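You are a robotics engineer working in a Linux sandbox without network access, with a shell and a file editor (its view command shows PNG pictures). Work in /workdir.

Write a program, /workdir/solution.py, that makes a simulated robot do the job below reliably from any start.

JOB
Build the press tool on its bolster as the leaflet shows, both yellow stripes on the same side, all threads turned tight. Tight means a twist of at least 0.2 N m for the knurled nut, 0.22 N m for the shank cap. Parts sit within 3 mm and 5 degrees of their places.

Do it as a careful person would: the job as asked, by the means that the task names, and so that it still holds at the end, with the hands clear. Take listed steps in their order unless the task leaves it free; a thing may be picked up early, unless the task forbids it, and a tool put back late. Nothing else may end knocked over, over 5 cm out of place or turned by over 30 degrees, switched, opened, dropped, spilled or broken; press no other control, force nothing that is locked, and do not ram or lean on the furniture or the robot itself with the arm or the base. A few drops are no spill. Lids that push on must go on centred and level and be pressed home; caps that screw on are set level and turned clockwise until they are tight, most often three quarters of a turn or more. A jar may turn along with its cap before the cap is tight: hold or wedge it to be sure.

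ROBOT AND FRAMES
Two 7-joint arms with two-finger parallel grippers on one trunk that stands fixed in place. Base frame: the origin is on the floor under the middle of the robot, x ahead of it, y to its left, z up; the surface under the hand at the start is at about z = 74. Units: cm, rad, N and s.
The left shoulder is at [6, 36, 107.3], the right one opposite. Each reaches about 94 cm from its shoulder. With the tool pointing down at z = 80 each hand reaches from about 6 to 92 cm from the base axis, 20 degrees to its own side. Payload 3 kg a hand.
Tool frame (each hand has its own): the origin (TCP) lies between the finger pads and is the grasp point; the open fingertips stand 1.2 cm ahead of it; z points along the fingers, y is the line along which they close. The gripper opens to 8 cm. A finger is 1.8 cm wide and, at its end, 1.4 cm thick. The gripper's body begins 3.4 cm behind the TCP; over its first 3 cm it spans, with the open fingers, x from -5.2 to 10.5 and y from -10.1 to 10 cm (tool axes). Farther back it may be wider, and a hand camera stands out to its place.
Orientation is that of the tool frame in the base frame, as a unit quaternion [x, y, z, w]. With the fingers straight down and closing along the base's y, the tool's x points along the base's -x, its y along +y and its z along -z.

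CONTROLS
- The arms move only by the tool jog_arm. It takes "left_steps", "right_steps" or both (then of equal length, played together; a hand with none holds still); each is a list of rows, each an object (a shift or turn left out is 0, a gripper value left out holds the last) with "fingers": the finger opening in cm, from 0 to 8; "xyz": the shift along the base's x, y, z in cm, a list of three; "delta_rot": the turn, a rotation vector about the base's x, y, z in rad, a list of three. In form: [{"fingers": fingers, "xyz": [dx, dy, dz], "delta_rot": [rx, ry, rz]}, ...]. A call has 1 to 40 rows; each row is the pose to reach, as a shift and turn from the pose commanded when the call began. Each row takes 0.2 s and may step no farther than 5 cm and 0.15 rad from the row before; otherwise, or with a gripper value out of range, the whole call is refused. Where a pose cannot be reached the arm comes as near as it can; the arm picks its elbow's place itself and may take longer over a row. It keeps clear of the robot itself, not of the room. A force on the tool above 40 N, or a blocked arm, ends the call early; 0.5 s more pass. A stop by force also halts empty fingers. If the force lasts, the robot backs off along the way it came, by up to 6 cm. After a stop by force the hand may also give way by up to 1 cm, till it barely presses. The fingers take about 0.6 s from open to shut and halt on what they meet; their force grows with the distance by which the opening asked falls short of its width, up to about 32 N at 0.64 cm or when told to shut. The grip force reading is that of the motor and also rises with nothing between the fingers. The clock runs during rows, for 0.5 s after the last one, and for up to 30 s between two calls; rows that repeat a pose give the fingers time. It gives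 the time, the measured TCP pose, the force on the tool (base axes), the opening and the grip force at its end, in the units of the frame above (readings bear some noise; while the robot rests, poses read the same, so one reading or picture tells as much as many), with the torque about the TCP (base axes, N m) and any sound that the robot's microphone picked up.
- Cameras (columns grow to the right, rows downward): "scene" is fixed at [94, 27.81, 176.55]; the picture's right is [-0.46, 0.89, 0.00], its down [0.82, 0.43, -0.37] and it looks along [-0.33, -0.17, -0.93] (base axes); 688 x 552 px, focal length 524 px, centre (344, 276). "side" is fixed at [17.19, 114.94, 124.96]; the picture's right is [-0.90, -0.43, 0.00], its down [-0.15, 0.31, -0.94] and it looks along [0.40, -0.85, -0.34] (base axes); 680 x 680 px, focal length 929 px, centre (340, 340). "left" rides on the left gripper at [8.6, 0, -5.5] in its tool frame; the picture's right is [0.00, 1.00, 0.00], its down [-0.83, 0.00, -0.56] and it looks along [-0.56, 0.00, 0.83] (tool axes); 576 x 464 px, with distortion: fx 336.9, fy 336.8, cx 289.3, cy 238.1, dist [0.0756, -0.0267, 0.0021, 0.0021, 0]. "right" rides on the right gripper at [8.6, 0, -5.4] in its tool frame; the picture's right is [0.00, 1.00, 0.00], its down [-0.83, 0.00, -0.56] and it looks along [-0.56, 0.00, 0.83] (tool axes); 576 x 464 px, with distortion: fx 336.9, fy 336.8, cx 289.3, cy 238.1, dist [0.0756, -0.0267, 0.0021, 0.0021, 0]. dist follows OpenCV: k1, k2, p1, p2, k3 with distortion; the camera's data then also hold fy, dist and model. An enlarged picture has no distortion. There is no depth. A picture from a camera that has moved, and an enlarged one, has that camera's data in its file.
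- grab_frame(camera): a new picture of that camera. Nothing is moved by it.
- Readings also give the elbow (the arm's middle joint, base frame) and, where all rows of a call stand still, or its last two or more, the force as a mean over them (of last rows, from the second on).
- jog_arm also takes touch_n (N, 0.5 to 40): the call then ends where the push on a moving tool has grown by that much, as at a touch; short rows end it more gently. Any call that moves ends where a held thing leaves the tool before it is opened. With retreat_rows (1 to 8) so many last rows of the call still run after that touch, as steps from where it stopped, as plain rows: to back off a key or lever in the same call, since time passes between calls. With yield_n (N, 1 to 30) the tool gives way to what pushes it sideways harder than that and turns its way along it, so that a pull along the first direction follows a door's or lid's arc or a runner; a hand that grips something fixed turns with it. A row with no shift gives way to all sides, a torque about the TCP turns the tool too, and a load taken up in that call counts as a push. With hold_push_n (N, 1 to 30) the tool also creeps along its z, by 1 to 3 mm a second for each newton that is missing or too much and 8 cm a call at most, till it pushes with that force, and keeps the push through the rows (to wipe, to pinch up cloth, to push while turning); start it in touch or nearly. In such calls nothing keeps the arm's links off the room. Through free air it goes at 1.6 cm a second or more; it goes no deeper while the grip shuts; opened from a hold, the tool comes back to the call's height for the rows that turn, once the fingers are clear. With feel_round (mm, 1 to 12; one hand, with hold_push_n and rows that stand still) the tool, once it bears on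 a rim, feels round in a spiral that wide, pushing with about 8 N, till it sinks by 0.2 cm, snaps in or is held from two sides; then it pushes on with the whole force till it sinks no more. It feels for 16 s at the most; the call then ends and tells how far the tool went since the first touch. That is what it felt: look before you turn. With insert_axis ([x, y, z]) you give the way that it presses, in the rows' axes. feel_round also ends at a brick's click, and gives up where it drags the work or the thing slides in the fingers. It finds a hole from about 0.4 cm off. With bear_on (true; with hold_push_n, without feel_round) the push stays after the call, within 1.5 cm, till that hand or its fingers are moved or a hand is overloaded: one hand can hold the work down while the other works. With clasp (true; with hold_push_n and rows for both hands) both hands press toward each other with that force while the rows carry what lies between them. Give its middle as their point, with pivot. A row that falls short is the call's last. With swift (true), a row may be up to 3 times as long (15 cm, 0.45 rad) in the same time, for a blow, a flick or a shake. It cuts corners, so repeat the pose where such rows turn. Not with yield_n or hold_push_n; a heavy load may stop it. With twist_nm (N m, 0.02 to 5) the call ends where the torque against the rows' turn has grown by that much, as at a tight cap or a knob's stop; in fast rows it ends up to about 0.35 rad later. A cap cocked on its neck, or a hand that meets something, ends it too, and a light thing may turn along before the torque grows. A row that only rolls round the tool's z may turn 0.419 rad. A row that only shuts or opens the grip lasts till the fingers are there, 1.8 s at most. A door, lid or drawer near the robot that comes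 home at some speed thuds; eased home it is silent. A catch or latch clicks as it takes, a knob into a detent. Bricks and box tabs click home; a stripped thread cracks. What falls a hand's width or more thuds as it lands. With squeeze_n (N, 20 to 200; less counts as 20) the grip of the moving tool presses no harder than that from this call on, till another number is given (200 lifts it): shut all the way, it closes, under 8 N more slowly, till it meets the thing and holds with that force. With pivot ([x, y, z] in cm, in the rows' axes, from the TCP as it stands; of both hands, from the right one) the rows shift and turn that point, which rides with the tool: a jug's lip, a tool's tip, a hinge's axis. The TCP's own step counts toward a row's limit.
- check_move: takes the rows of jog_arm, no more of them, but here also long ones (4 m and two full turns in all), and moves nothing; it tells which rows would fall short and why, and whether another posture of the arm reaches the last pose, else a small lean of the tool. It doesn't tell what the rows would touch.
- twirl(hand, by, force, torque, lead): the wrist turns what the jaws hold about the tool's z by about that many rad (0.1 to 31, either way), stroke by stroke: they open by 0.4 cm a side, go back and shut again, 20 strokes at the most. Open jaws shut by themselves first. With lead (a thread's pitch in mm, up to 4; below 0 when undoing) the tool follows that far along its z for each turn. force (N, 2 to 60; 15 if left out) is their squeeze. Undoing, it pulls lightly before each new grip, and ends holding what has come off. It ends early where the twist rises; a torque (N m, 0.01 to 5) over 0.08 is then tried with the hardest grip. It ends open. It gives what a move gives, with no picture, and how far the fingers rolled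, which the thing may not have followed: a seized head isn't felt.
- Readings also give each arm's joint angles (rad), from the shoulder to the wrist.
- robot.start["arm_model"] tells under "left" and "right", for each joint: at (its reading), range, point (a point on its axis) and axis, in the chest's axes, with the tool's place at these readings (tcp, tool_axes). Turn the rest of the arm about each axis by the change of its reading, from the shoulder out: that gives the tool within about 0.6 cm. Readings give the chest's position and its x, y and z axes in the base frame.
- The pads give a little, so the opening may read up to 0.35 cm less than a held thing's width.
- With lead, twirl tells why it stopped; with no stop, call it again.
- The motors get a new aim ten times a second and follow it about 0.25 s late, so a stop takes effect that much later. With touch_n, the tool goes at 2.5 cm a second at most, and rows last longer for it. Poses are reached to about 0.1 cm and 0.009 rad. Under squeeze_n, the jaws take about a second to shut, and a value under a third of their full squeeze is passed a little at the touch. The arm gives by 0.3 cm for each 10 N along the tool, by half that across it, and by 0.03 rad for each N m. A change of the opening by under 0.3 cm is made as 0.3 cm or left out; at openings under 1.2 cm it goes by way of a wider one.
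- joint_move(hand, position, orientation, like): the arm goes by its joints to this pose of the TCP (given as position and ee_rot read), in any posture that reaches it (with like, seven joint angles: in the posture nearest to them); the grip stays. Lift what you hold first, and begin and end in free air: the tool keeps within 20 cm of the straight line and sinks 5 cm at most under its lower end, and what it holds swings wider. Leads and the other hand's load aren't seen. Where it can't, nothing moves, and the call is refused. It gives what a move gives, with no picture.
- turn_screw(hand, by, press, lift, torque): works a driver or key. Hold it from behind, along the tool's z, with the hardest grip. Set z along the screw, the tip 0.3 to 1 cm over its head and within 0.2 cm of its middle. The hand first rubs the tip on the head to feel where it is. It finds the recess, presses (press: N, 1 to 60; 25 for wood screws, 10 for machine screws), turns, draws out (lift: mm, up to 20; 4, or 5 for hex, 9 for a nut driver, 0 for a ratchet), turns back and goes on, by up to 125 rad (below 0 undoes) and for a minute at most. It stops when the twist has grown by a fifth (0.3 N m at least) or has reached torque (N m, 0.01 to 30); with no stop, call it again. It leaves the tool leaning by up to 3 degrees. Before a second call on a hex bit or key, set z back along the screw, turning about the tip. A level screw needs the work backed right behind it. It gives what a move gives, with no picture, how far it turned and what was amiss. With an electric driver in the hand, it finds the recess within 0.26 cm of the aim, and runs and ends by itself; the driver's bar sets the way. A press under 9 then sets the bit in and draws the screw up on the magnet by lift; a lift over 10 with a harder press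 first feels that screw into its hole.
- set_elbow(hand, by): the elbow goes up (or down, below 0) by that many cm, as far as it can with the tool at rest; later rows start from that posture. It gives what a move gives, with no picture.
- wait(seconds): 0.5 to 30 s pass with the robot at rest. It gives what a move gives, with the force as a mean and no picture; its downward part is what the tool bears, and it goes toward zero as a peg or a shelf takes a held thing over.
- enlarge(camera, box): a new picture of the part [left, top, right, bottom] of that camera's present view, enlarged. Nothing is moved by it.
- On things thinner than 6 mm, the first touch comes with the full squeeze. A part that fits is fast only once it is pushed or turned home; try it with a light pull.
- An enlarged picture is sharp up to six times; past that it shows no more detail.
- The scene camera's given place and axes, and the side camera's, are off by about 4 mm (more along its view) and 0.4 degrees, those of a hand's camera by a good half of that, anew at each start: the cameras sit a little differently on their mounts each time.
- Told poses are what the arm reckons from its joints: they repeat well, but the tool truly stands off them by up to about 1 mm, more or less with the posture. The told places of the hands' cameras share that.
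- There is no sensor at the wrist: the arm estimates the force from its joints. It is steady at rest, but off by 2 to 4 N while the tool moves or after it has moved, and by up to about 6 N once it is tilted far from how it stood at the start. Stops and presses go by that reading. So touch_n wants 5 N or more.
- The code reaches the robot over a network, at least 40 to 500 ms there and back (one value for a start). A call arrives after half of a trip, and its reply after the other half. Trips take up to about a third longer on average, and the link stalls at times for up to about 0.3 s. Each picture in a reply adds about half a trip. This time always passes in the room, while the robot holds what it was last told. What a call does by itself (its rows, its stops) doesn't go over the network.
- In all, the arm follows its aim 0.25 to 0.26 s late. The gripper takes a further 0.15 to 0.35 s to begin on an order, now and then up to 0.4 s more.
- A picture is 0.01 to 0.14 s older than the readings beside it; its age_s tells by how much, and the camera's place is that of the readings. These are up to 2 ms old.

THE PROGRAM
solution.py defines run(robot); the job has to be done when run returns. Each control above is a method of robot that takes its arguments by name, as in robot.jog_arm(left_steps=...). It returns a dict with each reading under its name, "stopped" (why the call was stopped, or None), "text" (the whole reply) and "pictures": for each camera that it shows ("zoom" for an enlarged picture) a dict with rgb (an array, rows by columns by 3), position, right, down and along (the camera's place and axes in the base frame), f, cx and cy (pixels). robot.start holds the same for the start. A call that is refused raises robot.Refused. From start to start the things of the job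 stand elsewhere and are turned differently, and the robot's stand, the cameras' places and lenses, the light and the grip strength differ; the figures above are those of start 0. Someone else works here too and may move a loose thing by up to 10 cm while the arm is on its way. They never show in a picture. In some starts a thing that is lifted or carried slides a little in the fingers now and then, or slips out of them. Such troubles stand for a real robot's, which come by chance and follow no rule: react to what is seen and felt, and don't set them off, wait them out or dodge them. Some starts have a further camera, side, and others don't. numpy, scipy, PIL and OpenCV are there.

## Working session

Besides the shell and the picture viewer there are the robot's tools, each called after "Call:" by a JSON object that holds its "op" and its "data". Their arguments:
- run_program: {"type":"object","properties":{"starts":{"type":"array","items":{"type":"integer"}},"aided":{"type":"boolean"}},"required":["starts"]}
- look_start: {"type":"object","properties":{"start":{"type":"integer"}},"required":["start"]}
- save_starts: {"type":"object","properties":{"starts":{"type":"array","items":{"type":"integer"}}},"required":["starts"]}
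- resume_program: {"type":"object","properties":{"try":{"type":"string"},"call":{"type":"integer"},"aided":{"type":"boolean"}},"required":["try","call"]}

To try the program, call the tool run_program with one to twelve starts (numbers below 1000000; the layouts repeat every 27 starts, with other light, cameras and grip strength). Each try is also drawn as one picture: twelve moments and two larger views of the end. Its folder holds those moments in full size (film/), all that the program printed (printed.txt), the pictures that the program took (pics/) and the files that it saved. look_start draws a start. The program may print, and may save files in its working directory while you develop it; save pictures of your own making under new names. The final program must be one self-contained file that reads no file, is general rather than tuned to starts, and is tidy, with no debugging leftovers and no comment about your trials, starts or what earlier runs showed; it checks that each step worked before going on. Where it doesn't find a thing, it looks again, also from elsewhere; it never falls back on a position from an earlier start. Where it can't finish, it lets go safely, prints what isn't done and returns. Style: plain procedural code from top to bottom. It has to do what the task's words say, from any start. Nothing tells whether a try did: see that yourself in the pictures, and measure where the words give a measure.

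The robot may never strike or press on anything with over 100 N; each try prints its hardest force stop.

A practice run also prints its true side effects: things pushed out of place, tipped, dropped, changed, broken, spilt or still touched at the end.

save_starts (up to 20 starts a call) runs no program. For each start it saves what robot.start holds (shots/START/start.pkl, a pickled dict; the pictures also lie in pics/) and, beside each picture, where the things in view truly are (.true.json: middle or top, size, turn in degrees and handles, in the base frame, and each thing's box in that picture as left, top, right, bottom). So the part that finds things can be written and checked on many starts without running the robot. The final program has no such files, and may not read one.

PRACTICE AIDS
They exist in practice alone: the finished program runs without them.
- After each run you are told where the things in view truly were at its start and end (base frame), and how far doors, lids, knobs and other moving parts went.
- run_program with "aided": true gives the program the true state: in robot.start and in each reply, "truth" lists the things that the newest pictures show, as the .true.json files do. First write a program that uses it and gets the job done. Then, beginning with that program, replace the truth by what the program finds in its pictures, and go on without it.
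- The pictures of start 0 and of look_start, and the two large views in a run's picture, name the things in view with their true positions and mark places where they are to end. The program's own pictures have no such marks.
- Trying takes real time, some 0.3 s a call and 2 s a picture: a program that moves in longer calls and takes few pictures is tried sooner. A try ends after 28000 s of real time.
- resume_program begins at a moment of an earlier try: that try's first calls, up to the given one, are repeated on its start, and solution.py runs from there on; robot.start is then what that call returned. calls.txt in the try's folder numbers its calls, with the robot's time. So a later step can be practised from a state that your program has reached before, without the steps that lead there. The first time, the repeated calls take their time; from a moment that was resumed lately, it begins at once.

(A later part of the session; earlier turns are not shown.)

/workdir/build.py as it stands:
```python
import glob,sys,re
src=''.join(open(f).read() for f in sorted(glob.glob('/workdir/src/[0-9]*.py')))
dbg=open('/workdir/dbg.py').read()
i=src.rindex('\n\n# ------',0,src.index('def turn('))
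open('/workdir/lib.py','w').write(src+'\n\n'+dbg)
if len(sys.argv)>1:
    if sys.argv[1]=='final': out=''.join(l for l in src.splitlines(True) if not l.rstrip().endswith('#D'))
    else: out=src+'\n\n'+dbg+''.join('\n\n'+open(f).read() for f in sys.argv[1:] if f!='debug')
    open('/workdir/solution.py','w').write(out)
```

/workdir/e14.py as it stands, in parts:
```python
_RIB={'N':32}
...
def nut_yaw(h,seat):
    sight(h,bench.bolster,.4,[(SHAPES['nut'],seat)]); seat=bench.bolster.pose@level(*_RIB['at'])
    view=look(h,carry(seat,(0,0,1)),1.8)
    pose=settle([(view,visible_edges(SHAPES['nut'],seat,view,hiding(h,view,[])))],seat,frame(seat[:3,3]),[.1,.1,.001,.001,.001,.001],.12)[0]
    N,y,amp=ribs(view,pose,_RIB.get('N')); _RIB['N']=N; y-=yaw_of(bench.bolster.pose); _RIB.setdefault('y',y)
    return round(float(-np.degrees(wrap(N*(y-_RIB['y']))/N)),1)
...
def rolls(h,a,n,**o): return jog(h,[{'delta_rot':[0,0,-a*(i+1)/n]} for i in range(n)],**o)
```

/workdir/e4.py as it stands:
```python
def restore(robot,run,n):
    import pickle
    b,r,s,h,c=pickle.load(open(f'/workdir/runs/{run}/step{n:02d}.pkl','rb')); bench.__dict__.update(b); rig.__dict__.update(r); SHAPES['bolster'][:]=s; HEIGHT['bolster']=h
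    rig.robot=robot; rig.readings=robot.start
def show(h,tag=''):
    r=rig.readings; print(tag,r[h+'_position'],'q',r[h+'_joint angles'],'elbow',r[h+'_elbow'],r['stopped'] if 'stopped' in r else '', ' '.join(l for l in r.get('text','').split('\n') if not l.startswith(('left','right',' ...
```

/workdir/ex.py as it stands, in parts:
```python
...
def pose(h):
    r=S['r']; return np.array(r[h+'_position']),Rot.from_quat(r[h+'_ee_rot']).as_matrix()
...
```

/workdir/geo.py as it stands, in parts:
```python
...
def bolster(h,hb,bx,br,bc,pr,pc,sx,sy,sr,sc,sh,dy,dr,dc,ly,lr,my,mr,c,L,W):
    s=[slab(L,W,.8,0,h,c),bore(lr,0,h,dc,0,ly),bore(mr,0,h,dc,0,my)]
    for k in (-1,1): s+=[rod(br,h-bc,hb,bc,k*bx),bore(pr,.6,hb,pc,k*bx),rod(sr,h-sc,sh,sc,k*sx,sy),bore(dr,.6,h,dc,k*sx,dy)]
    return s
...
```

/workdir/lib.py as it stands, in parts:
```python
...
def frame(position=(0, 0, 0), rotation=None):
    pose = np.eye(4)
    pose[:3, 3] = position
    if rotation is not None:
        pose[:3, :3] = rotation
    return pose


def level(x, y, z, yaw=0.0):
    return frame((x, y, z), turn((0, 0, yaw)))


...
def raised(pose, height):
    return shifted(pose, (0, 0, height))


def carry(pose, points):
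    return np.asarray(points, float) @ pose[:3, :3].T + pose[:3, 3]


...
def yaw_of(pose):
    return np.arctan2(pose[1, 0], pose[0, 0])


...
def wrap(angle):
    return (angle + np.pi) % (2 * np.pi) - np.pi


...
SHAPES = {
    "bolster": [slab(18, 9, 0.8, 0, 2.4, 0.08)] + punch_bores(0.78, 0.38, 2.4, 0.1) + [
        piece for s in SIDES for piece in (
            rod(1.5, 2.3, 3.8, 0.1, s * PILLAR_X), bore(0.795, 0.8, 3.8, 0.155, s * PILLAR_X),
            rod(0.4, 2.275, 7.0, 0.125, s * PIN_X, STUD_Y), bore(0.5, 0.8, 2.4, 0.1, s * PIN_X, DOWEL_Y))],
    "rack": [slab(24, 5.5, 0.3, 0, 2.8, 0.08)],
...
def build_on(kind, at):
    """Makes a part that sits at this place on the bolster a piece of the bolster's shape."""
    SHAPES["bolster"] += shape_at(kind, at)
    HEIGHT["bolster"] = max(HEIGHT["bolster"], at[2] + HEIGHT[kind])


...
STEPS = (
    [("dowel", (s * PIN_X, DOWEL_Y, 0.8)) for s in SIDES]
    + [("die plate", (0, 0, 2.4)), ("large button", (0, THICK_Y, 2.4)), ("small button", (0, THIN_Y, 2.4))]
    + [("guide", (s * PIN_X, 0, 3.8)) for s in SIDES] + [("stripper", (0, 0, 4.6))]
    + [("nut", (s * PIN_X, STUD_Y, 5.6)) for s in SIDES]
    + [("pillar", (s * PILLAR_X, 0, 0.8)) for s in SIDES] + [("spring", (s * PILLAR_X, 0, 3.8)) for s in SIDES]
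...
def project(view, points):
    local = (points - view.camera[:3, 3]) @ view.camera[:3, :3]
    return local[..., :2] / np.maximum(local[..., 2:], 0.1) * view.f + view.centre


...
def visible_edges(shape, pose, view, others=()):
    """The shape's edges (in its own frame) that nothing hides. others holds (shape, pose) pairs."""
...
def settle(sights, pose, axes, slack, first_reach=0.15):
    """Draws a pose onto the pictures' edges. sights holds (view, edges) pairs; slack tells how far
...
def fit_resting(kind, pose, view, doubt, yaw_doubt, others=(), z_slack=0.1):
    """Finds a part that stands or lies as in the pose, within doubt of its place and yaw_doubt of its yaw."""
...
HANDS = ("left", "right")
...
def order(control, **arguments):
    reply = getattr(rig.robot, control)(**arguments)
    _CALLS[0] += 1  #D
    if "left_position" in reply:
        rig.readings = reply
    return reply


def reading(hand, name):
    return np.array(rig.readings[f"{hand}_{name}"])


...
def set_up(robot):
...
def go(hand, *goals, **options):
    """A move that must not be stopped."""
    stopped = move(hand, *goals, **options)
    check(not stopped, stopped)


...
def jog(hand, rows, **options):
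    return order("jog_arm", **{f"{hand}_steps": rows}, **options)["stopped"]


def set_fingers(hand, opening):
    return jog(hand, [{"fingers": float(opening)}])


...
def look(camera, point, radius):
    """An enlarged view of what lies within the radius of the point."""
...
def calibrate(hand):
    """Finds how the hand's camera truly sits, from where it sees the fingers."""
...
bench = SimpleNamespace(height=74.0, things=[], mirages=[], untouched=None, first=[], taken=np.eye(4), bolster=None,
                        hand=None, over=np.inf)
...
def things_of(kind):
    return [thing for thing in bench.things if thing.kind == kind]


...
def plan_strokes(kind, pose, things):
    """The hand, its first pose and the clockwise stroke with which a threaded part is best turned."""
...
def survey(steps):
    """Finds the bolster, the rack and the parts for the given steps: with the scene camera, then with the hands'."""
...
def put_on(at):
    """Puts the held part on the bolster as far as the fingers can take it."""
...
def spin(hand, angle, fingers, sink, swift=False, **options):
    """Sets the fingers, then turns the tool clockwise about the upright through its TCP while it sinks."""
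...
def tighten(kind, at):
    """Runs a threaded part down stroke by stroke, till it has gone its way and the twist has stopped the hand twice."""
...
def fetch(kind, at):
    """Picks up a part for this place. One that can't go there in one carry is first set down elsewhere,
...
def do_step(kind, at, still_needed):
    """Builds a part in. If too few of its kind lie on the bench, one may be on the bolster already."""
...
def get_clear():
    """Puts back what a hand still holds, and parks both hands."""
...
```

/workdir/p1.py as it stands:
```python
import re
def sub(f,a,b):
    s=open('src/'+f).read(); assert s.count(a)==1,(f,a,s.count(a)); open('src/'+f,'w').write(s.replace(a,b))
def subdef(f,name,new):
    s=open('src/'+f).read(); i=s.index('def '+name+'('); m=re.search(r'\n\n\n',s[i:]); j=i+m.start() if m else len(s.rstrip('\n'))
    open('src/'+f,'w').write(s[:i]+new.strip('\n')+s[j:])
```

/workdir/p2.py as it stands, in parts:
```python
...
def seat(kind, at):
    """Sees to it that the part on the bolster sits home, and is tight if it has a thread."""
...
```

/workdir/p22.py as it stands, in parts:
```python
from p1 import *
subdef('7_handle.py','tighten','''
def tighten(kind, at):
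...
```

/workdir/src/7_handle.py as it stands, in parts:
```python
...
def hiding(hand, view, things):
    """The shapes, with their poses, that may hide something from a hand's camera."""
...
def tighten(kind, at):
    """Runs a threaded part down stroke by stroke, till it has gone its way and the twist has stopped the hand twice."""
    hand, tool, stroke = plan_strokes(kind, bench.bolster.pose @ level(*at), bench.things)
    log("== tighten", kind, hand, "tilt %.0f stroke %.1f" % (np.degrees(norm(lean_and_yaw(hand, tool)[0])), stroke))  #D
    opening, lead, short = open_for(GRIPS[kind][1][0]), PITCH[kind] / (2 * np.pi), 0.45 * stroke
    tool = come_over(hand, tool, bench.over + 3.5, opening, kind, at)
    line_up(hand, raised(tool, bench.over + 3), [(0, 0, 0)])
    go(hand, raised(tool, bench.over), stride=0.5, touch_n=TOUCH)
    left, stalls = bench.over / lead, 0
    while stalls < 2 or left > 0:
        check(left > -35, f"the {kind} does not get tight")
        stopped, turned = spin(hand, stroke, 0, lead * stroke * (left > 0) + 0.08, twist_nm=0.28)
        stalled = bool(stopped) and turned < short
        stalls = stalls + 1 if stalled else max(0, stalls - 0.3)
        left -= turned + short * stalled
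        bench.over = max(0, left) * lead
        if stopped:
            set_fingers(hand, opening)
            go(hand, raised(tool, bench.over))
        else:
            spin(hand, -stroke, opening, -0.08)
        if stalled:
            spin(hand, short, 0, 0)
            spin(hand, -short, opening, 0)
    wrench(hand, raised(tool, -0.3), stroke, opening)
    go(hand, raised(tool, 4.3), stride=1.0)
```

```bash
cd /workdir; grep "==== step [89]\|TROUBLE" runs/055_start51/log.txt; grep "gripped nut" runs/055_start51/log.txt | cut -c1-140; cat > e20.py <<'E'
def run(robot):
    global wrench
    restore(robot,'055_start51',8); bench.bolster=things_of('bolster')[0]; op=3.65; real=wrench
    for n in (8,9):
        kind,at=STEPS[n]; _RIB['at']=at
        for attempt in range(4):
            try:
                fetch(kind,at); put_on(at); break
            except Trouble as t:
                print('trouble',t); get_clear(); survey(STEPS[n:])
        h=plan_strokes(kind,bench.bolster.pose@level(*at),bench.things)[0]
        jog(h,[{'xyz':[0,0,.05]}],squeeze_n=20)
        got={}
        wrench=lambda hand,tool,stroke,opening: got.update(tool=raised(tool,.3),stroke=stroke)
        tighten(kind,at); tool=got['tool']; deep=raised(tool,-.3)
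        go(h,tool,stride=.5,touch_n=7); seat=bench.bolster.pose@level(*at); last=[nut_yaw(h,seat)]
        def back(T=tool): set_fingers(h,op); go(h,T)
        def gain():
            back(); y=nut_yaw(h,seat); d=(y-last[0]+2.5)%11.25-2.5; last[0]=y; return round(d,1)
        if n==8:
            g=[]
            for i in range(6):
                go(h,deep); set_fingers(h,0); F=reading(h,'grasp_force'); spin(h,got['stroke'],0,0,swift=True); g.append(gain())
            print('wrench at',F,g,'sum %.1f'%sum(g),flush=True)
        th=.22
        for sq in (20,26,32,38,200):
            jog(h,[{'xyz':[0,0,.05]}],squeeze_n=sq); g=[]; seq=[]
            for i in range(2):
                back(deep); set_fingers(h,0); rolls(h,.6,6); F=reading(h,'grasp_force'); g.append(gain())
            for i in range(14):
                back(deep); set_fingers(h,0); st=rolls(h,.6,6,twist_nm=round(th,3)); seq.append(th); th=max(.02,th+(.03 if st else -.03))
            g.append(gain())
            print('nut',n,'grip',F,'threshold %.2f'%np.mean(seq[3:]),'gains',g,flush=True)
        go(h,raised(tool,4.3),stride=1.0); build_on(kind,at); bench.over=np.inf
E
python3 build.py e4.py e14.py e20.py
```

```text
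!!!! TROUBLE die plate stopped in row 6 (left hand): the held thing left the tool; the commanded pose is now the measured one t 267.4 call 164
==== step 8 nut t 587.7 call 379
==== step 9 nut t 753.1 call 450
!!!! TROUBLE nut stopped in row 6 (left hand): the held thing left the tool; the commanded pose is now the measured one t 771.8 call 459
==== step 9 nut t 807.8 call 495
!!!! TROUBLE punch plate stopped in row 4 (right hand): the held thing left the tool; the commanded pose is now the measured one t 1173.3 call 686
!!!! TROUBLE thin punch stopped in row 5 (left hand): the held thing left the tool; the commanded pose is now the measured one t 1316.5 call 764
gripped nut 0.09 l t 613.0 p [52.45, 16.26, 75.51] F [1.9, -2.0, 1.2] Tz 0.09 w 2.37 44.2 | 
gripped nut 0.05 l t 769.6 p [72.29, 22.9, 75.52] F [0.3, -1.1, 3.0] Tz 0.02 w 2.4 44.2 | 
gripped nut 0.05 l t 827.8 p [73.78, 23.59, 75.37] F [-0.5, -0.2, 2.9] Tz 0.17 w 2.37 44.0 | 
gripped nut 0.08 l t 860.1 p [53.78, -14.17, 75.57] F [0.5, -1.3, 1.4] Tz -0.01 w 2.4 44.8 | 
```

Call:
{"op": "resume_program", "data": {"try": "055_start51", "call": 379, "aided": true}}

```text
start 51: the program crashed; ended at 1685 s after 615 calls; force stops 0; side effects: none; picture: runs/070_start51/film.png
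truly, at the start (base frame, cm): die set bolster middle [63.9, 3.2, 77.5], turned -177.0 degrees; guide pillar middle [77.9, 50.8, 80.5], turned -94.0 degrees; dowel pin middle [77.3, 42.1, 77.1], turned -94.0 degrees; strip guide middle [63.1, 28.1, 74.4], turned -56.0 degrees; urethane spring middle [64.9, -18.6, 76.5], turned 43.0 degrees; guide pillar middle [77.6, 46.4, 80.5], turned -94.0 degrees; dowel pin middle [77.0, 38.5, 77.1], turned -94.0 degrees; strip guide middle [71.1, 62.9, 74.4], turned -169.0 degrees; urethane spring middle [49.5, 0.9, 76.5], turned -126.0 degrees; die plate middle [54.2, 47.5, 74.7], turned -172.0 degrees; stripper plate middle [73.2, -16.7, 74.5], turned 158.0 degrees; punch plate middle [80.8, 0.6, 75.4], turned 84.0 degrees; small die button middle [70.4, 53.8, 74.7], turned -155.0 degrees; thin punch middle [76.8, 34.9, 78.7], turned -94.0 degrees; large die button middle [61.0, 13.5, 74.7], turned 51.0 degrees; thick punch middle [76.5, 30.9, 78.7], turned -94.0 degrees
truly, at the end (base frame, cm): die set bolster middle [63.9, 3.3, 77.5], turned -178.0 degrees; guide pillar middle [77.9, 50.8, 80.5], turned -94.0 degrees; dowel pin middle [66.5, 5.0, 77.1], turned -108.0 degrees; strip guide middle [66.6, 3.4, 78.2], turned -178.0 degrees; urethane spring middle [64.9, -18.6, 76.5], turned 43.0 degrees; guide pillar middle [77.6, 46.4, 80.5], turned -94.0 degrees; dowel pin middle [61.1, 4.9, 77.1], turned -128.0 degrees; strip guide middle [61.1, 3.3, 78.2], turned -179.0 degrees; urethane spring middle [49.5, 0.9, 76.5], turned -126.0 degrees; die plate middle [63.9, 3.3, 77.1], turned -178.0 degrees; stripper plate middle [63.9, 3.3, 79.1], turned -179.0 degrees; punch plate middle [80.8, 0.6, 75.4], turned 84.0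 degrees; small die button middle [63.8, 4.6, 77.1], turned -124.0 degrees; thin punch middle [76.8, 34.9, 78.7], turned -94.0 degrees; large die button middle [63.9, 2.4, 77.1], turned 123.0 degrees; thick punch middle [76.5, 30.9, 78.7], turned -94.0 degrees
wrench at 17.1 [3.4, 3.1, 2.5, 0.4, 0.3, 1.8] sum 11.5
nut 8 grip 18.2 threshold 0.24 gains [0.0, -0.1, 0.1]
nut 8 grip 24.6 threshold 0.27 gains [-0.1, 0.0, 0.4]
nut 8 grip 26.5 threshold 0.31 gains [0.1, 0.1, 0.7]
nut 8 grip 36.1 threshold 0.33 gains [0.1, 0.2, 2.2]
nut 8 grip 43.9 threshold 0.43 gains [0.1, 0.1, 1.8]
Traceback (most recent call last):
  File "solution.py", line 1588, in run
    tighten(kind,at); tool=got['tool']; deep=raised(tool,-.3)
    ~~~~~~~^^^^^^^^^
  File "solution.py", line 1381, in tighten
    check(left > -35, f"the {kind} does not get tight")
    ~~~~~^^^^^^^^^^^^^^^^^^^^^^^^^^^^^^^^^^^^^^^^^^^^^^
  File "solution.py", line 426, in check
    raise Trouble(trouble)
<run_path>.Trouble: the nut does not get tight
```

```bash
cd /workdir && cp final_v3.py solution.py
```

```text
(no output)
```

```bash
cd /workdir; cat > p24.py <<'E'
from p1 import *
sub('7_handle.py','''        stopped, turned = spin(hand, stroke, 0, lead * stroke * (left > 0) + 0.08, twist_nm=0.28)
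''','''        twist = 0.28 if left > -12 else 0.2  # A weak grip slides over the seated part at less twist.
        stopped, turned = spin(hand, stroke, 0, lead * stroke * (left > 0) + 0.08, twist_nm=twist)
''')
E
python3 p24.py; grep "==== step 17" runs/055_start51/log.txt; cat > e21.py <<'E'
_C={}
def cap_yaw(h,at):
    B=bench.bolster.pose; seat=B@level(*at); plate=B@level(0,0,8.8)
    view=look(h,carry(plate,(0,0,1)),9.5); oth=hiding(h,view,[])+[(SHAPES['cap'],seat)]
    plate=fit_resting('punch plate',plate,view,.5,.07,oth,.05)[0]; seat=plate@level(0,0,1.7)
    view=look(h,carry(seat,(0,0,1.4)),3.2)
    pose=settle([(view,visible_edges(SHAPES['cap'],seat,view,hiding(h,view,[])))],seat,frame(seat[:3,3]),[.1,.1,.001,.001,.001,.001],.12)[0]
    c=pose[:3,3]; e=view.camera[:3,3]-c; a=np.arctan2(e[1],e[0])+np.radians(np.arange(-45,45.1,.25))
    P=np.array([np.c_[c[0]+2.69*np.cos(a),c[1]+2.69*np.sin(a),np.full(len(a),c[2]+z)] for z in np.linspace(.5,2.0,16)])
    u=project(view,P).astype(np.float32); g=cv2.remap(view.tones,u[...,0],u[...,1],cv2.INTER_LINEAR).mean((0,2)); g=(g-np.polyval(np.polyfit(a-a.mean(),g,5),a-a.mean()))*np.hanning(len(a))
    C={n:(g*np.exp(1j*n*a)).sum() for n in range(24,100)}; N=_C.setdefault('N',max(C,key=lambda n:abs(C[n])))
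    y=np.angle(C[N])/N-yaw_of(plate); d=-np.degrees(wrap(N*(y-_C.get('y',y)))/N); _C['y']=y
    T={t['name']:t['yaw'] for t in order('grab_frame',camera=h)['truth']}
    return round(float(d),1),[T.get(k) for k in ('shank cap','punch plate','die set bolster')]
def run(robot):
    global wrench
    restore(robot,'055_start51',17); bench.bolster=things_of('bolster')[0]; op=3.7
    kind,at=STEPS[17]
    for attempt in range(4):
        try:
            fetch(kind,at); put_on(at); break
        except Trouble as t:
            print('trouble',t); get_clear(); survey(STEPS[17:])
    h=plan_strokes(kind,bench.bolster.pose@level(*at),bench.things)[0]
    jog(h,[{'xyz':[0,0,.05]}],squeeze_n=20)
    got={}
    wrench=lambda hand,tool,stroke,opening: got.update(tool=raised(tool,.3),stroke=stroke)
    tighten(kind,at); tool=got['tool']; deep=raised(tool,-.3)
    def back(T=tool,o=op): set_fingers(h,o); go(h,T)
    def gain(o=op): back(raised(tool,1),o); return cap_yaw(h,at)
    print('start',gain(),_C['N'],flush=True); g=[]
    for i in range(6):
        go(h,deep); set_fingers(h,0); F=reading(h,'grasp_force'); spin(h,got['stroke'],0,0,swift=True); g.append(gain()[0])
    print('wrench at',F,g,'sum %.1f'%sum(g),gain(),flush=True)
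    th=.28
    for sq in (20,26,32,200):
        jog(h,[{'xyz':[0,0,.05]}],squeeze_n=sq); g=[]; seq=[]
        for i in range(2):
            back(deep); set_fingers(h,0); rolls(h,.6,6); F=reading(h,'grasp_force'); g.append(gain()[0])
        for i in range(14):
            back(deep); set_fingers(h,0); st=rolls(h,.6,6,twist_nm=round(th,3)); seq.append(th); th=max(.02,th+(.03 if st else -.03))
        print('grip',F,'threshold %.2f'%np.mean(seq[4:]),'gains',g,gain(),flush=True)
    for sq in (20,32,200):
        jog(h,[{'xyz':[0,0,.05]}],squeeze_n=sq)
        for i in range(2):
            back(raised(tool,-2.1),6.6); set_fingers(h,0); st=rolls(h,.25,5); print('body',reading(h,'grasp_force'),st,gain(6.6),flush=True)
E
python3 build.py e4.py e14.py e21.py
```

```text
==== step 17 cap t 1373.2 call 801
```

Call:
{"op": "resume_program", "data": {"try": "055_start51", "call": 801, "aided": true}}

```text
start 51: the program crashed; ended at 1386 s after 4 calls; force stops 0; side effects: pt nut1 on the floor; pt thick on the floor; picture: runs/071_start51/film.png
truly, at the start (base frame, cm): die set bolster middle [63.9, 3.2, 77.5], turned -177.0 degrees; guide pillar middle [77.9, 50.8, 80.5], turned -94.0 degrees; dowel pin middle [77.3, 42.1, 77.1], turned -94.0 degrees; strip guide middle [63.1, 28.1, 74.4], turned -56.0 degrees; urethane spring middle [64.9, -18.6, 76.5], turned 43.0 degrees; guide pillar middle [77.6, 46.4, 80.5], turned -94.0 degrees; dowel pin middle [77.0, 38.5, 77.1], turned -94.0 degrees; strip guide middle [71.1, 62.9, 74.4], turned -169.0 degrees; urethane spring middle [49.5, 0.9, 76.5], turned -126.0 degrees; die plate middle [54.2, 47.5, 74.7], turned -172.0 degrees; stripper plate middle [73.2, -16.7, 74.5], turned 158.0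 degrees; punch plate middle [80.8, 0.6, 75.4], turned 84.0 degrees; small die button middle [70.4, 53.8, 74.7], turned -155.0 degrees; thin punch middle [76.8, 34.9, 78.7], turned -94.0 degrees; large die button middle [61.0, 13.5, 74.7], turned 51.0 degrees; thick punch middle [76.5, 30.9, 78.7], turned -94.0 degrees
truly, at the end (base frame, cm): 
trouble the arm fell short
Traceback (most recent call last):
  File "solution.py", line 1595, in run
    fetch(kind,at); put_on(at); break
    ~~~~~^^^^^^^^^
  File "solution.py", line 1420, in fetch
    take(*((part, plan) if plan else plan_detour(parts, goal)))
    ~~~~^^^^^^^^^^^^^^^^^^^^^^^^^^^^^^^^^^^^^^^^^^^^^^^^^^^^^^^
  File "solution.py", line 1234, in take
    use(hand)
    ~~~^^^^^^
  File "solution.py", line 1077, in use
    park(HANDS[hand == "left"])
    ~~~~^^^^^^^^^^^^^^^^^^^^^^^
  File "solution.py", line 1068, in park
    fly(hand, rest)
    ~~~^^^^^^^^^^^^
  File "solution.py", line 1053, in fly
    go(hand, at_height(goal, max(safe, goal[2, 3])), fingers=fingers)
    ~~^^^^^^^^^^^^^^^^^^^^^^^^^^^^^^^^^^^^^^^^^^^^^^^^^^^^^^^^^^^^^^^
  File "solution.py", line 511, in go
    check(not stopped, stopped)
    ~~~~~^^^^^^^^^^^^^^^^^^^^^^
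  File "solution.py", line 426, in check
    raise Trouble(trouble)
<run_path>.Trouble: the arm fell short

During handling of the above exception, another exception occurred:

Traceback (most recent call last):
  File "solution.py", line 1597, in run
    print('trouble',t); get_clear(); survey(STEPS[17:])
                        ~~~~~~~~~^^
  File "solution.py", line 1491, in get_clear
    park(hand)
    ~~~~^^^^^^
  File "solution.py", line 1068, in park
    fly(hand, rest)
    ~~~^^^^^^^^^^^^
  File "solution.py", line 1053, in fly
    go(hand, at_height(goal, max(safe, goal[2, 3])), fingers=fingers)
    ~~^^^^^^^^^^^^^^^^^^^^^^^^^^^^^^^^^^^^^^^^^^^^^^^^^^^^^^^^^^^^^^^
  File "solution.py", line 511, in go
    check(not stopped, stopped)
    ~~~~~^^^^^^^^^^^^^^^^^^^^^^
  File "solution.py", line 426, in check
    raise Trouble(trouble)
<run_path>.Trouble: the arm fell short
```

```bash
cd /workdir && cp final_v3.py solution.py
```

```text
(no output)
```

```bash
cd /workdir; python3 - <<'E'
s=open('e21.py').read()
a=s.index("    restore(robot"); b=s.index("    kind,at=STEPS[17]")
s=s[:a]+'''    set_up(robot); op=3.7
    for hand in HANDS: calibrate(hand)
    todo=STEPS[10:15]
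    for attempt in range(8):
        try:
            get_clear(); survey(STEPS[:10]+todo+STEPS[15:])
            while todo:
                do_step(*todo[0],sum(t[0]==todo[0][0] for t in todo)); todo.pop(0)
            break
        except Trouble as t: print('trouble',t)
'''+s[b:]
open('e21.py','w').write(s)
E
python3 build.py e4.py e14.py e21.py
```

```text
(no output)
```

Call:
{"op": "run_program", "data": {"starts": [51,189,1021], "aided": true}}

```text
start 51: the program ran to its end; ended at 1208 s after 820 calls; force stops 0; side effects: none; picture: runs/072_start51/film.png
truly, at the start (base frame, cm): die set bolster middle [63.9, 3.2, 77.5], turned -177.0 degrees; guide pillar middle [77.9, 50.8, 80.5], turned -94.0 degrees; dowel pin middle [77.3, 42.1, 77.1], turned -94.0 degrees; strip guide middle [63.1, 28.1, 74.4], turned -56.0 degrees; urethane spring middle [64.9, -18.6, 76.5], turned 43.0 degrees; guide pillar middle [77.6, 46.4, 80.5], turned -94.0 degrees; dowel pin middle [77.0, 38.5, 77.1], turned -94.0 degrees; strip guide middle [71.1, 62.9, 74.4], turned -169.0 degrees; urethane spring middle [49.5, 0.9, 76.5], turned -126.0 degrees; die plate middle [54.2, 47.5, 74.7], turned -172.0 degrees; stripper plate middle [73.2, -16.7, 74.5], turned 158.0 degrees; punch plate middle [80.8, 0.6, 75.4], turned 84.0 degrees; small die button middle [70.4, 53.8, 74.7], turned -155.0 degrees; thin punch middle [76.8, 34.9, 78.7], turned -94.0 degrees; large die button middle [61.0, 13.5, 74.7], turned 51.0 degrees; thick punch middle [76.5, 30.9, 78.7], turned -94.0 degrees
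truly, at the end (base frame, cm): die set bolster middle [64.0, 3.2, 77.5], turned 177.0 degrees; guide pillar middle [57.2, 3.6, 80.5], turned -130.0 degrees; dowel pin middle [77.2, 42.1, 77.1], turned -94.0 degrees; strip guide middle [63.1, 28.1, 74.4], turned -56.0 degrees; urethane spring middle [70.8, 2.7, 80.3], turned 41.0 degrees; guide pillar middle [70.8, 2.7, 80.5], turned -101.0 degrees; dowel pin middle [77.0, 38.5, 77.1], turned -94.0 degrees; strip guide middle [71.1, 62.9, 74.4], turned -169.0 degrees; urethane spring middle [57.2, 3.6, 80.3], turned -122.0 degrees; die plate middle [54.2, 47.5, 74.7], turned -172.0 degrees; stripper plate middle [73.2, -16.7, 74.5], turned 158.0 degrees; punch plate middle [64.0, 3.2, 84.2], turned 175.0 degrees; small die button middle [70.4, 53.8, 74.7], turned -155.0 degrees; thin punch middle [76.7, 34.9, 78.7], turned -94.0 degrees; large die button middle [61.0, 13.5, 74.7], turned 51.0 degrees; thick punch middle [76.5, 30.9, 78.7], turned -94.0 degrees
trouble stopped in row 6 (left hand): the held thing left the tool; the commanded pose is now the measured one
trouble the spring is not where it was
trouble stopped in row 5 (right hand): the held thing left the tool; the commanded pose is now the measured one
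start (-0.0, [None, -178.0, -177.0]) 24
wrench at 17.3 [-1.0, -0.3, 0.4, 1.2, -1.7, 0.3] sum -1.1 (0.3, [None, -178.0, -177.0])
grip 22.3 threshold 0.34 gains [0.7, -1.4] (-0.9, [None, -177.0, -177.0])
grip 26.0 threshold 0.40 gains [0.1, 0.4] (0.9, [None, -178.0, -177.0])
grip 26.4 threshold 0.43 gains [-1.6, 0.6] (-0.1, [None, -178.0, -177.0])
grip 44.4 threshold 0.58 gains [0.4, -1.2] (1.4, [None, -180.0, 179.0])
body 18.2 None (-5.3, [None, 178.0, 179.0])
body 18.8 None (0.3, [None, 178.0, 179.0])
body 27.8 None (4.4, [None, 177.0, 179.0])
body 27.4 None (-5.5, [None, 177.0, 179.0])
body 44.6 None (2.9, [None, 176.0, 178.0])
body 43.8 None (0.4, [None, 175.0, 177.0])

start 189: the program ran to its end; ended at 992 s after 678 calls; force stops 0; side effects: none; picture: runs/072_start189/film.png
truly, at the start (base frame, cm): die set bolster middle [70.3, 4.3, 77.5], turned -100.0 degrees; guide pillar middle [84.1, 39.9, 80.5], turned -105.0 degrees; dowel pin middle [81.8, 31.4, 77.1], turned -105.0 degrees; strip guide middle [59.2, 17.1, 74.4], turned -11.0 degrees; urethane spring middle [65.8, -33.4, 76.5], turned -115.0 degrees; guide pillar middle [82.9, 35.6, 80.5], turned -105.0 degrees; dowel pin middle [80.9, 27.9, 77.1], turned -105.0 degrees; strip guide middle [92.1, 34.4, 74.4], turned 4.0 degrees; urethane spring middle [65.3, -25.6, 76.5], turned -47.0 degrees; die plate middle [65.8, 29.1, 74.7], turned 111.0 degrees; stripper plate middle [63.8, -13.6, 74.5], turned 100.0 degrees; punch plate middle [80.2, -15.3, 75.4], turned 32.0 degrees; small die button middle [69.5, 42.0, 74.7], turned -115.0 degrees; thin punch middle [80.0, 24.4, 78.7], turned -105.0 degrees; large die button middle [56.1, 9.2, 74.7], turned -163.0 degrees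; thick punch middle [79.0, 20.6, 78.7], turned -105.0 degrees
truly, at the end (base frame, cm): die set bolster middle [70.3, 4.4, 77.5], turned -113.0 degrees; guide pillar middle [67.5, -1.9, 80.5], turned -144.0 degrees; dowel pin middle [81.8, 31.4, 77.1], turned -105.0 degrees; strip guide middle [59.2, 17.1, 74.4], turned -11.0 degrees; urethane spring middle [73.0, 10.6, 80.3], turned -133.0 degrees; guide pillar middle [73.0, 10.6, 80.5], turned -128.0 degrees; dowel pin middle [80.9, 27.9, 77.1], turned -105.0 degrees; strip guide middle [92.1, 34.4, 74.4], turned 4.0 degrees; urethane spring middle [67.5, -1.9, 80.3], turned -50.0 degrees; die plate middle [65.8, 29.1, 74.7], turned 111.0 degrees; stripper plate middle [63.8, -13.6, 74.5], turned 100.0 degrees; punch plate middle [70.2, 4.3, 84.2], turned -115.0 degrees; small die button middle [69.5, 42.0, 74.7], turned -115.0 degrees; thin punch middle [80.0, 24.4, 78.7], turned -105.0 degrees; large die button middle [56.1, 9.2, 74.7], turned -163.0 degrees; thick punch middle [79.0, 20.6, 78.7], turned -105.0 degrees
start (-0.0, [None, -101.0, -100.0]) 64
wrench at 21.0 [0.3, -0.3, 0.3, -0.2, 0.2, -0.3] sum 0.0 (-0.1, [None, -102.0, -100.0])
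grip 19.6 threshold 0.39 gains [0.4, -0.4] (0.0, [None, -102.0, -100.0])
grip 23.2 threshold 0.39 gains [0.2, 0.0] (-0.7, [None, -99.0, -101.0])
grip 31.6 threshold 0.53 gains [0.7, 0.1] (-0.0, [None, -102.0, -102.0])
grip 41.1 threshold 0.66 gains [0.2, 0.1] (-2.4, [None, -111.0, -111.0])
body 21.5 None (-0.1, [None, -113.0, -111.0])
body 21.3 None (1.0, [None, -113.0, -111.0])
body 33.6 None (-0.3, [None, -113.0, -112.0])
body 33.5 None (0.1, [None, -113.0, -112.0])
body 40.6 None (2.0, [None, -114.0, -113.0])
body 41.4 None (-2.0, [None, -115.0, -113.0])

start 1021: the program ran to its end; ended at 1120 s after 723 calls; force stops 0; side effects: none; picture: runs/072_start1021/film.png
truly, at the start (base frame, cm): die set bolster middle [71.4, -3.8, 77.5], turned 99.0 degrees; guide pillar middle [76.8, 32.2, 80.5], turned -92.0 degrees; dowel pin middle [76.5, 23.4, 77.1], turned -92.0 degrees; strip guide middle [59.8, 20.0, 74.4], turned -101.0 degrees; urethane spring middle [50.7, -41.6, 76.5], turned -23.0 degrees; guide pillar middle [76.7, 27.7, 80.5], turned -92.0 degrees; dowel pin middle [76.4, 19.8, 77.1], turned -92.0 degrees; strip guide middle [56.9, -0.9, 74.4], turned -147.0 degrees; urethane spring middle [49.6, -8.8, 76.5], turned -39.0 degrees; die plate middle [56.1, 9.6, 74.7], turned 7.0 degrees; stripper plate middle [60.3, -24.9, 74.5], turned -124.0 degrees; punch plate middle [76.5, -33.5, 75.4], turned 180.0 degrees; small die button middle [59.1, -17.3, 74.7], turned 93.0 degrees; thin punch middle [76.3, 16.2, 78.7], turned -92.0 degrees; large die button middle [55.6, 25.3, 74.7], turned 26.0 degrees; thick punch middle [76.2, 12.2, 78.7], turned -92.0 degrees
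truly, at the end (base frame, cm): die set bolster middle [71.4, -3.8, 77.5], turned 96.0 degrees; guide pillar middle [70.8, 3.0, 80.5], turned -115.0 degrees; dowel pin middle [76.5, 23.4, 77.1], turned -92.0 degrees; strip guide middle [59.8, 20.0, 74.4], turned -101.0 degrees; urethane spring middle [72.0, -10.6, 80.3], turned 3.0 degrees; guide pillar middle [72.0, -10.6, 80.5], turned -77.0 degrees; dowel pin middle [76.4, 19.8, 77.1], turned -92.0 degrees; strip guide middle [56.9, -0.9, 74.4], turned -147.0 degrees; urethane spring middle [70.8, 3.0, 80.3], turned -25.0 degrees; die plate middle [56.1, 9.6, 74.7], turned 7.0 degrees; stripper plate middle [60.3, -24.9, 74.5], turned -124.0 degrees; punch plate middle [71.4, -3.8, 84.2], turned 94.0 degrees; small die button middle [59.1, -17.3, 74.7], turned 93.0 degrees; thin punch middle [76.3, 16.2, 78.7], turned -92.0 degrees; large die button middle [55.6, 25.3, 74.7], turned 26.0 degrees; thick punch middle [76.2, 12.2, 78.7], turned -92.0 degrees
trouble stopped in row 3 (right hand): the held thing left the tool; the commanded pose is now the measured one
start (-0.0, [None, 98.0, 99.0]) 71
wrench at 18.2 [0.1, -0.1, -0.2, 0.3, -0.1, 0.2] sum 0.2 (0.0, [None, 98.0, 99.0])
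grip 17.7 threshold 0.31 gains [0.0, -0.0] (-0.0, [None, 99.0, 99.0])
grip 26.4 threshold 0.37 gains [-0.0, 0.1] (-0.2, [None, 98.0, 98.0])
grip 26.3 threshold 0.45 gains [0.2, -0.0] (-0.0, [None, 96.0, 97.0])
grip 26.0 threshold 0.43 gains [-0.0, -0.1] (-0.0, [None, 95.0, 96.0])
body 18.9 None (0.1, [None, 95.0, 96.0])
body 18.5 None (-0.2, [None, 95.0, 96.0])
body 26.5 None (-0.1, [None, 94.0, 96.0])
body 26.2 None (0.0, [None, 94.0, 96.0])
body 26.2 None (-0.1, [None, 94.0, 96.0])
body 26.4 None (0.1, [None, 94.0, 96.0])
```

```bash
cd /workdir && cp final_v3.py solution.py
```

```text
(no output)
```

```bash
cd /workdir && ls && python3 build.py final && awk 'length>120' solution.py | wc -l && wc solution.py && diff solution.py final_v3.py
```

```text
__pycache__
a.txt
b.txt
build.py
dbg.py
dev.py
dm_left0.pkl
e1.py
e10.py
e11.py
e12.py
e13.py
e14.py
e15.py
e16.py
e17.py
e18.py
e19.py
e2.py
e20.py
e21.py
e3.py
e4.py
e5.py
e6.py
e7.py
e8.py
e9.py
ends.py
ex.py
final_v1.py
final_v2.py
final_v3.py
finger.pkl
geo.py
geo1.py
geo2.py
geo3.py
geo4.py
geo5.py
geo6.py
lay
lib.py
log.txt
mk09.py
mont.py
mounts.pkl
nut.pkl
p1.py
p10.py
p11.py
p12.py
p13.py
p14.py
p15.py
p16.py
p17.py
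p18.py
p19.py
p2.py
p20.py
p21.py
p22.py
p23.py
p24.py
p7.py
p8.py
p9.py
pics
pushes.py
runq.sh
runs
shots
solution.py
src
src_bak1
src_bak2
src_bak3
src_bak4
src_bak5
src_bak6
src_bak7
st.pkl
start0
state_a.pkl
state_a2.pkl
state_b.pkl
state_c.pkl
state_p10.pkl
state_p11.pkl
state_p12.pkl
state_p13.pkl
state_p14.pkl
state_p15.pkl
state_p16.pkl
state_p17.pkl
state_p9.pkl
state_s10.pkl
state_s11.pkl
state_s12.pkl
state_s13.pkl
state_s14.pkl
state_s15.pkl
state_s17.pkl
state_s9.pkl
summ.py
sv.py
syn
syn_a.txt
syn_b.txt
syn_c.txt
syn_d.txt
syn_e.txt
t_a.py
t_b.py
t_col.py
t_fall.py
t_fit2.py
t_held.py
t_held2.py
t_lay2.py
t_leaf.py
t_look.py
t_nut.py
t_plan.py
t_push.py
t_q.py
t_seat.py
t_spin.py
t_spin2.py
t_spin3.py
t_sv.py
t_sv2.py
t_syn.py
t_top.py
t_w2.py
t_why.py
t_why2.py
t_why3.py
t_why4.py
t_x.py
tp.sh
v
vis0.py
0
 1492  9420 71610 solution.py
1362,1363c1362
<         twist = 0.28 if left > -12 else 0.2  # A weak grip slides over the seated part at less twist.
<         stopped, turned = spin(hand, stroke, 0, lead * stroke * (left > 0) + 0.08, twist_nm=twist)
---
>         stopped, turned = spin(hand, stroke, 0, lead * stroke * (left > 0) + 0.08, twist_nm=0.28)
```

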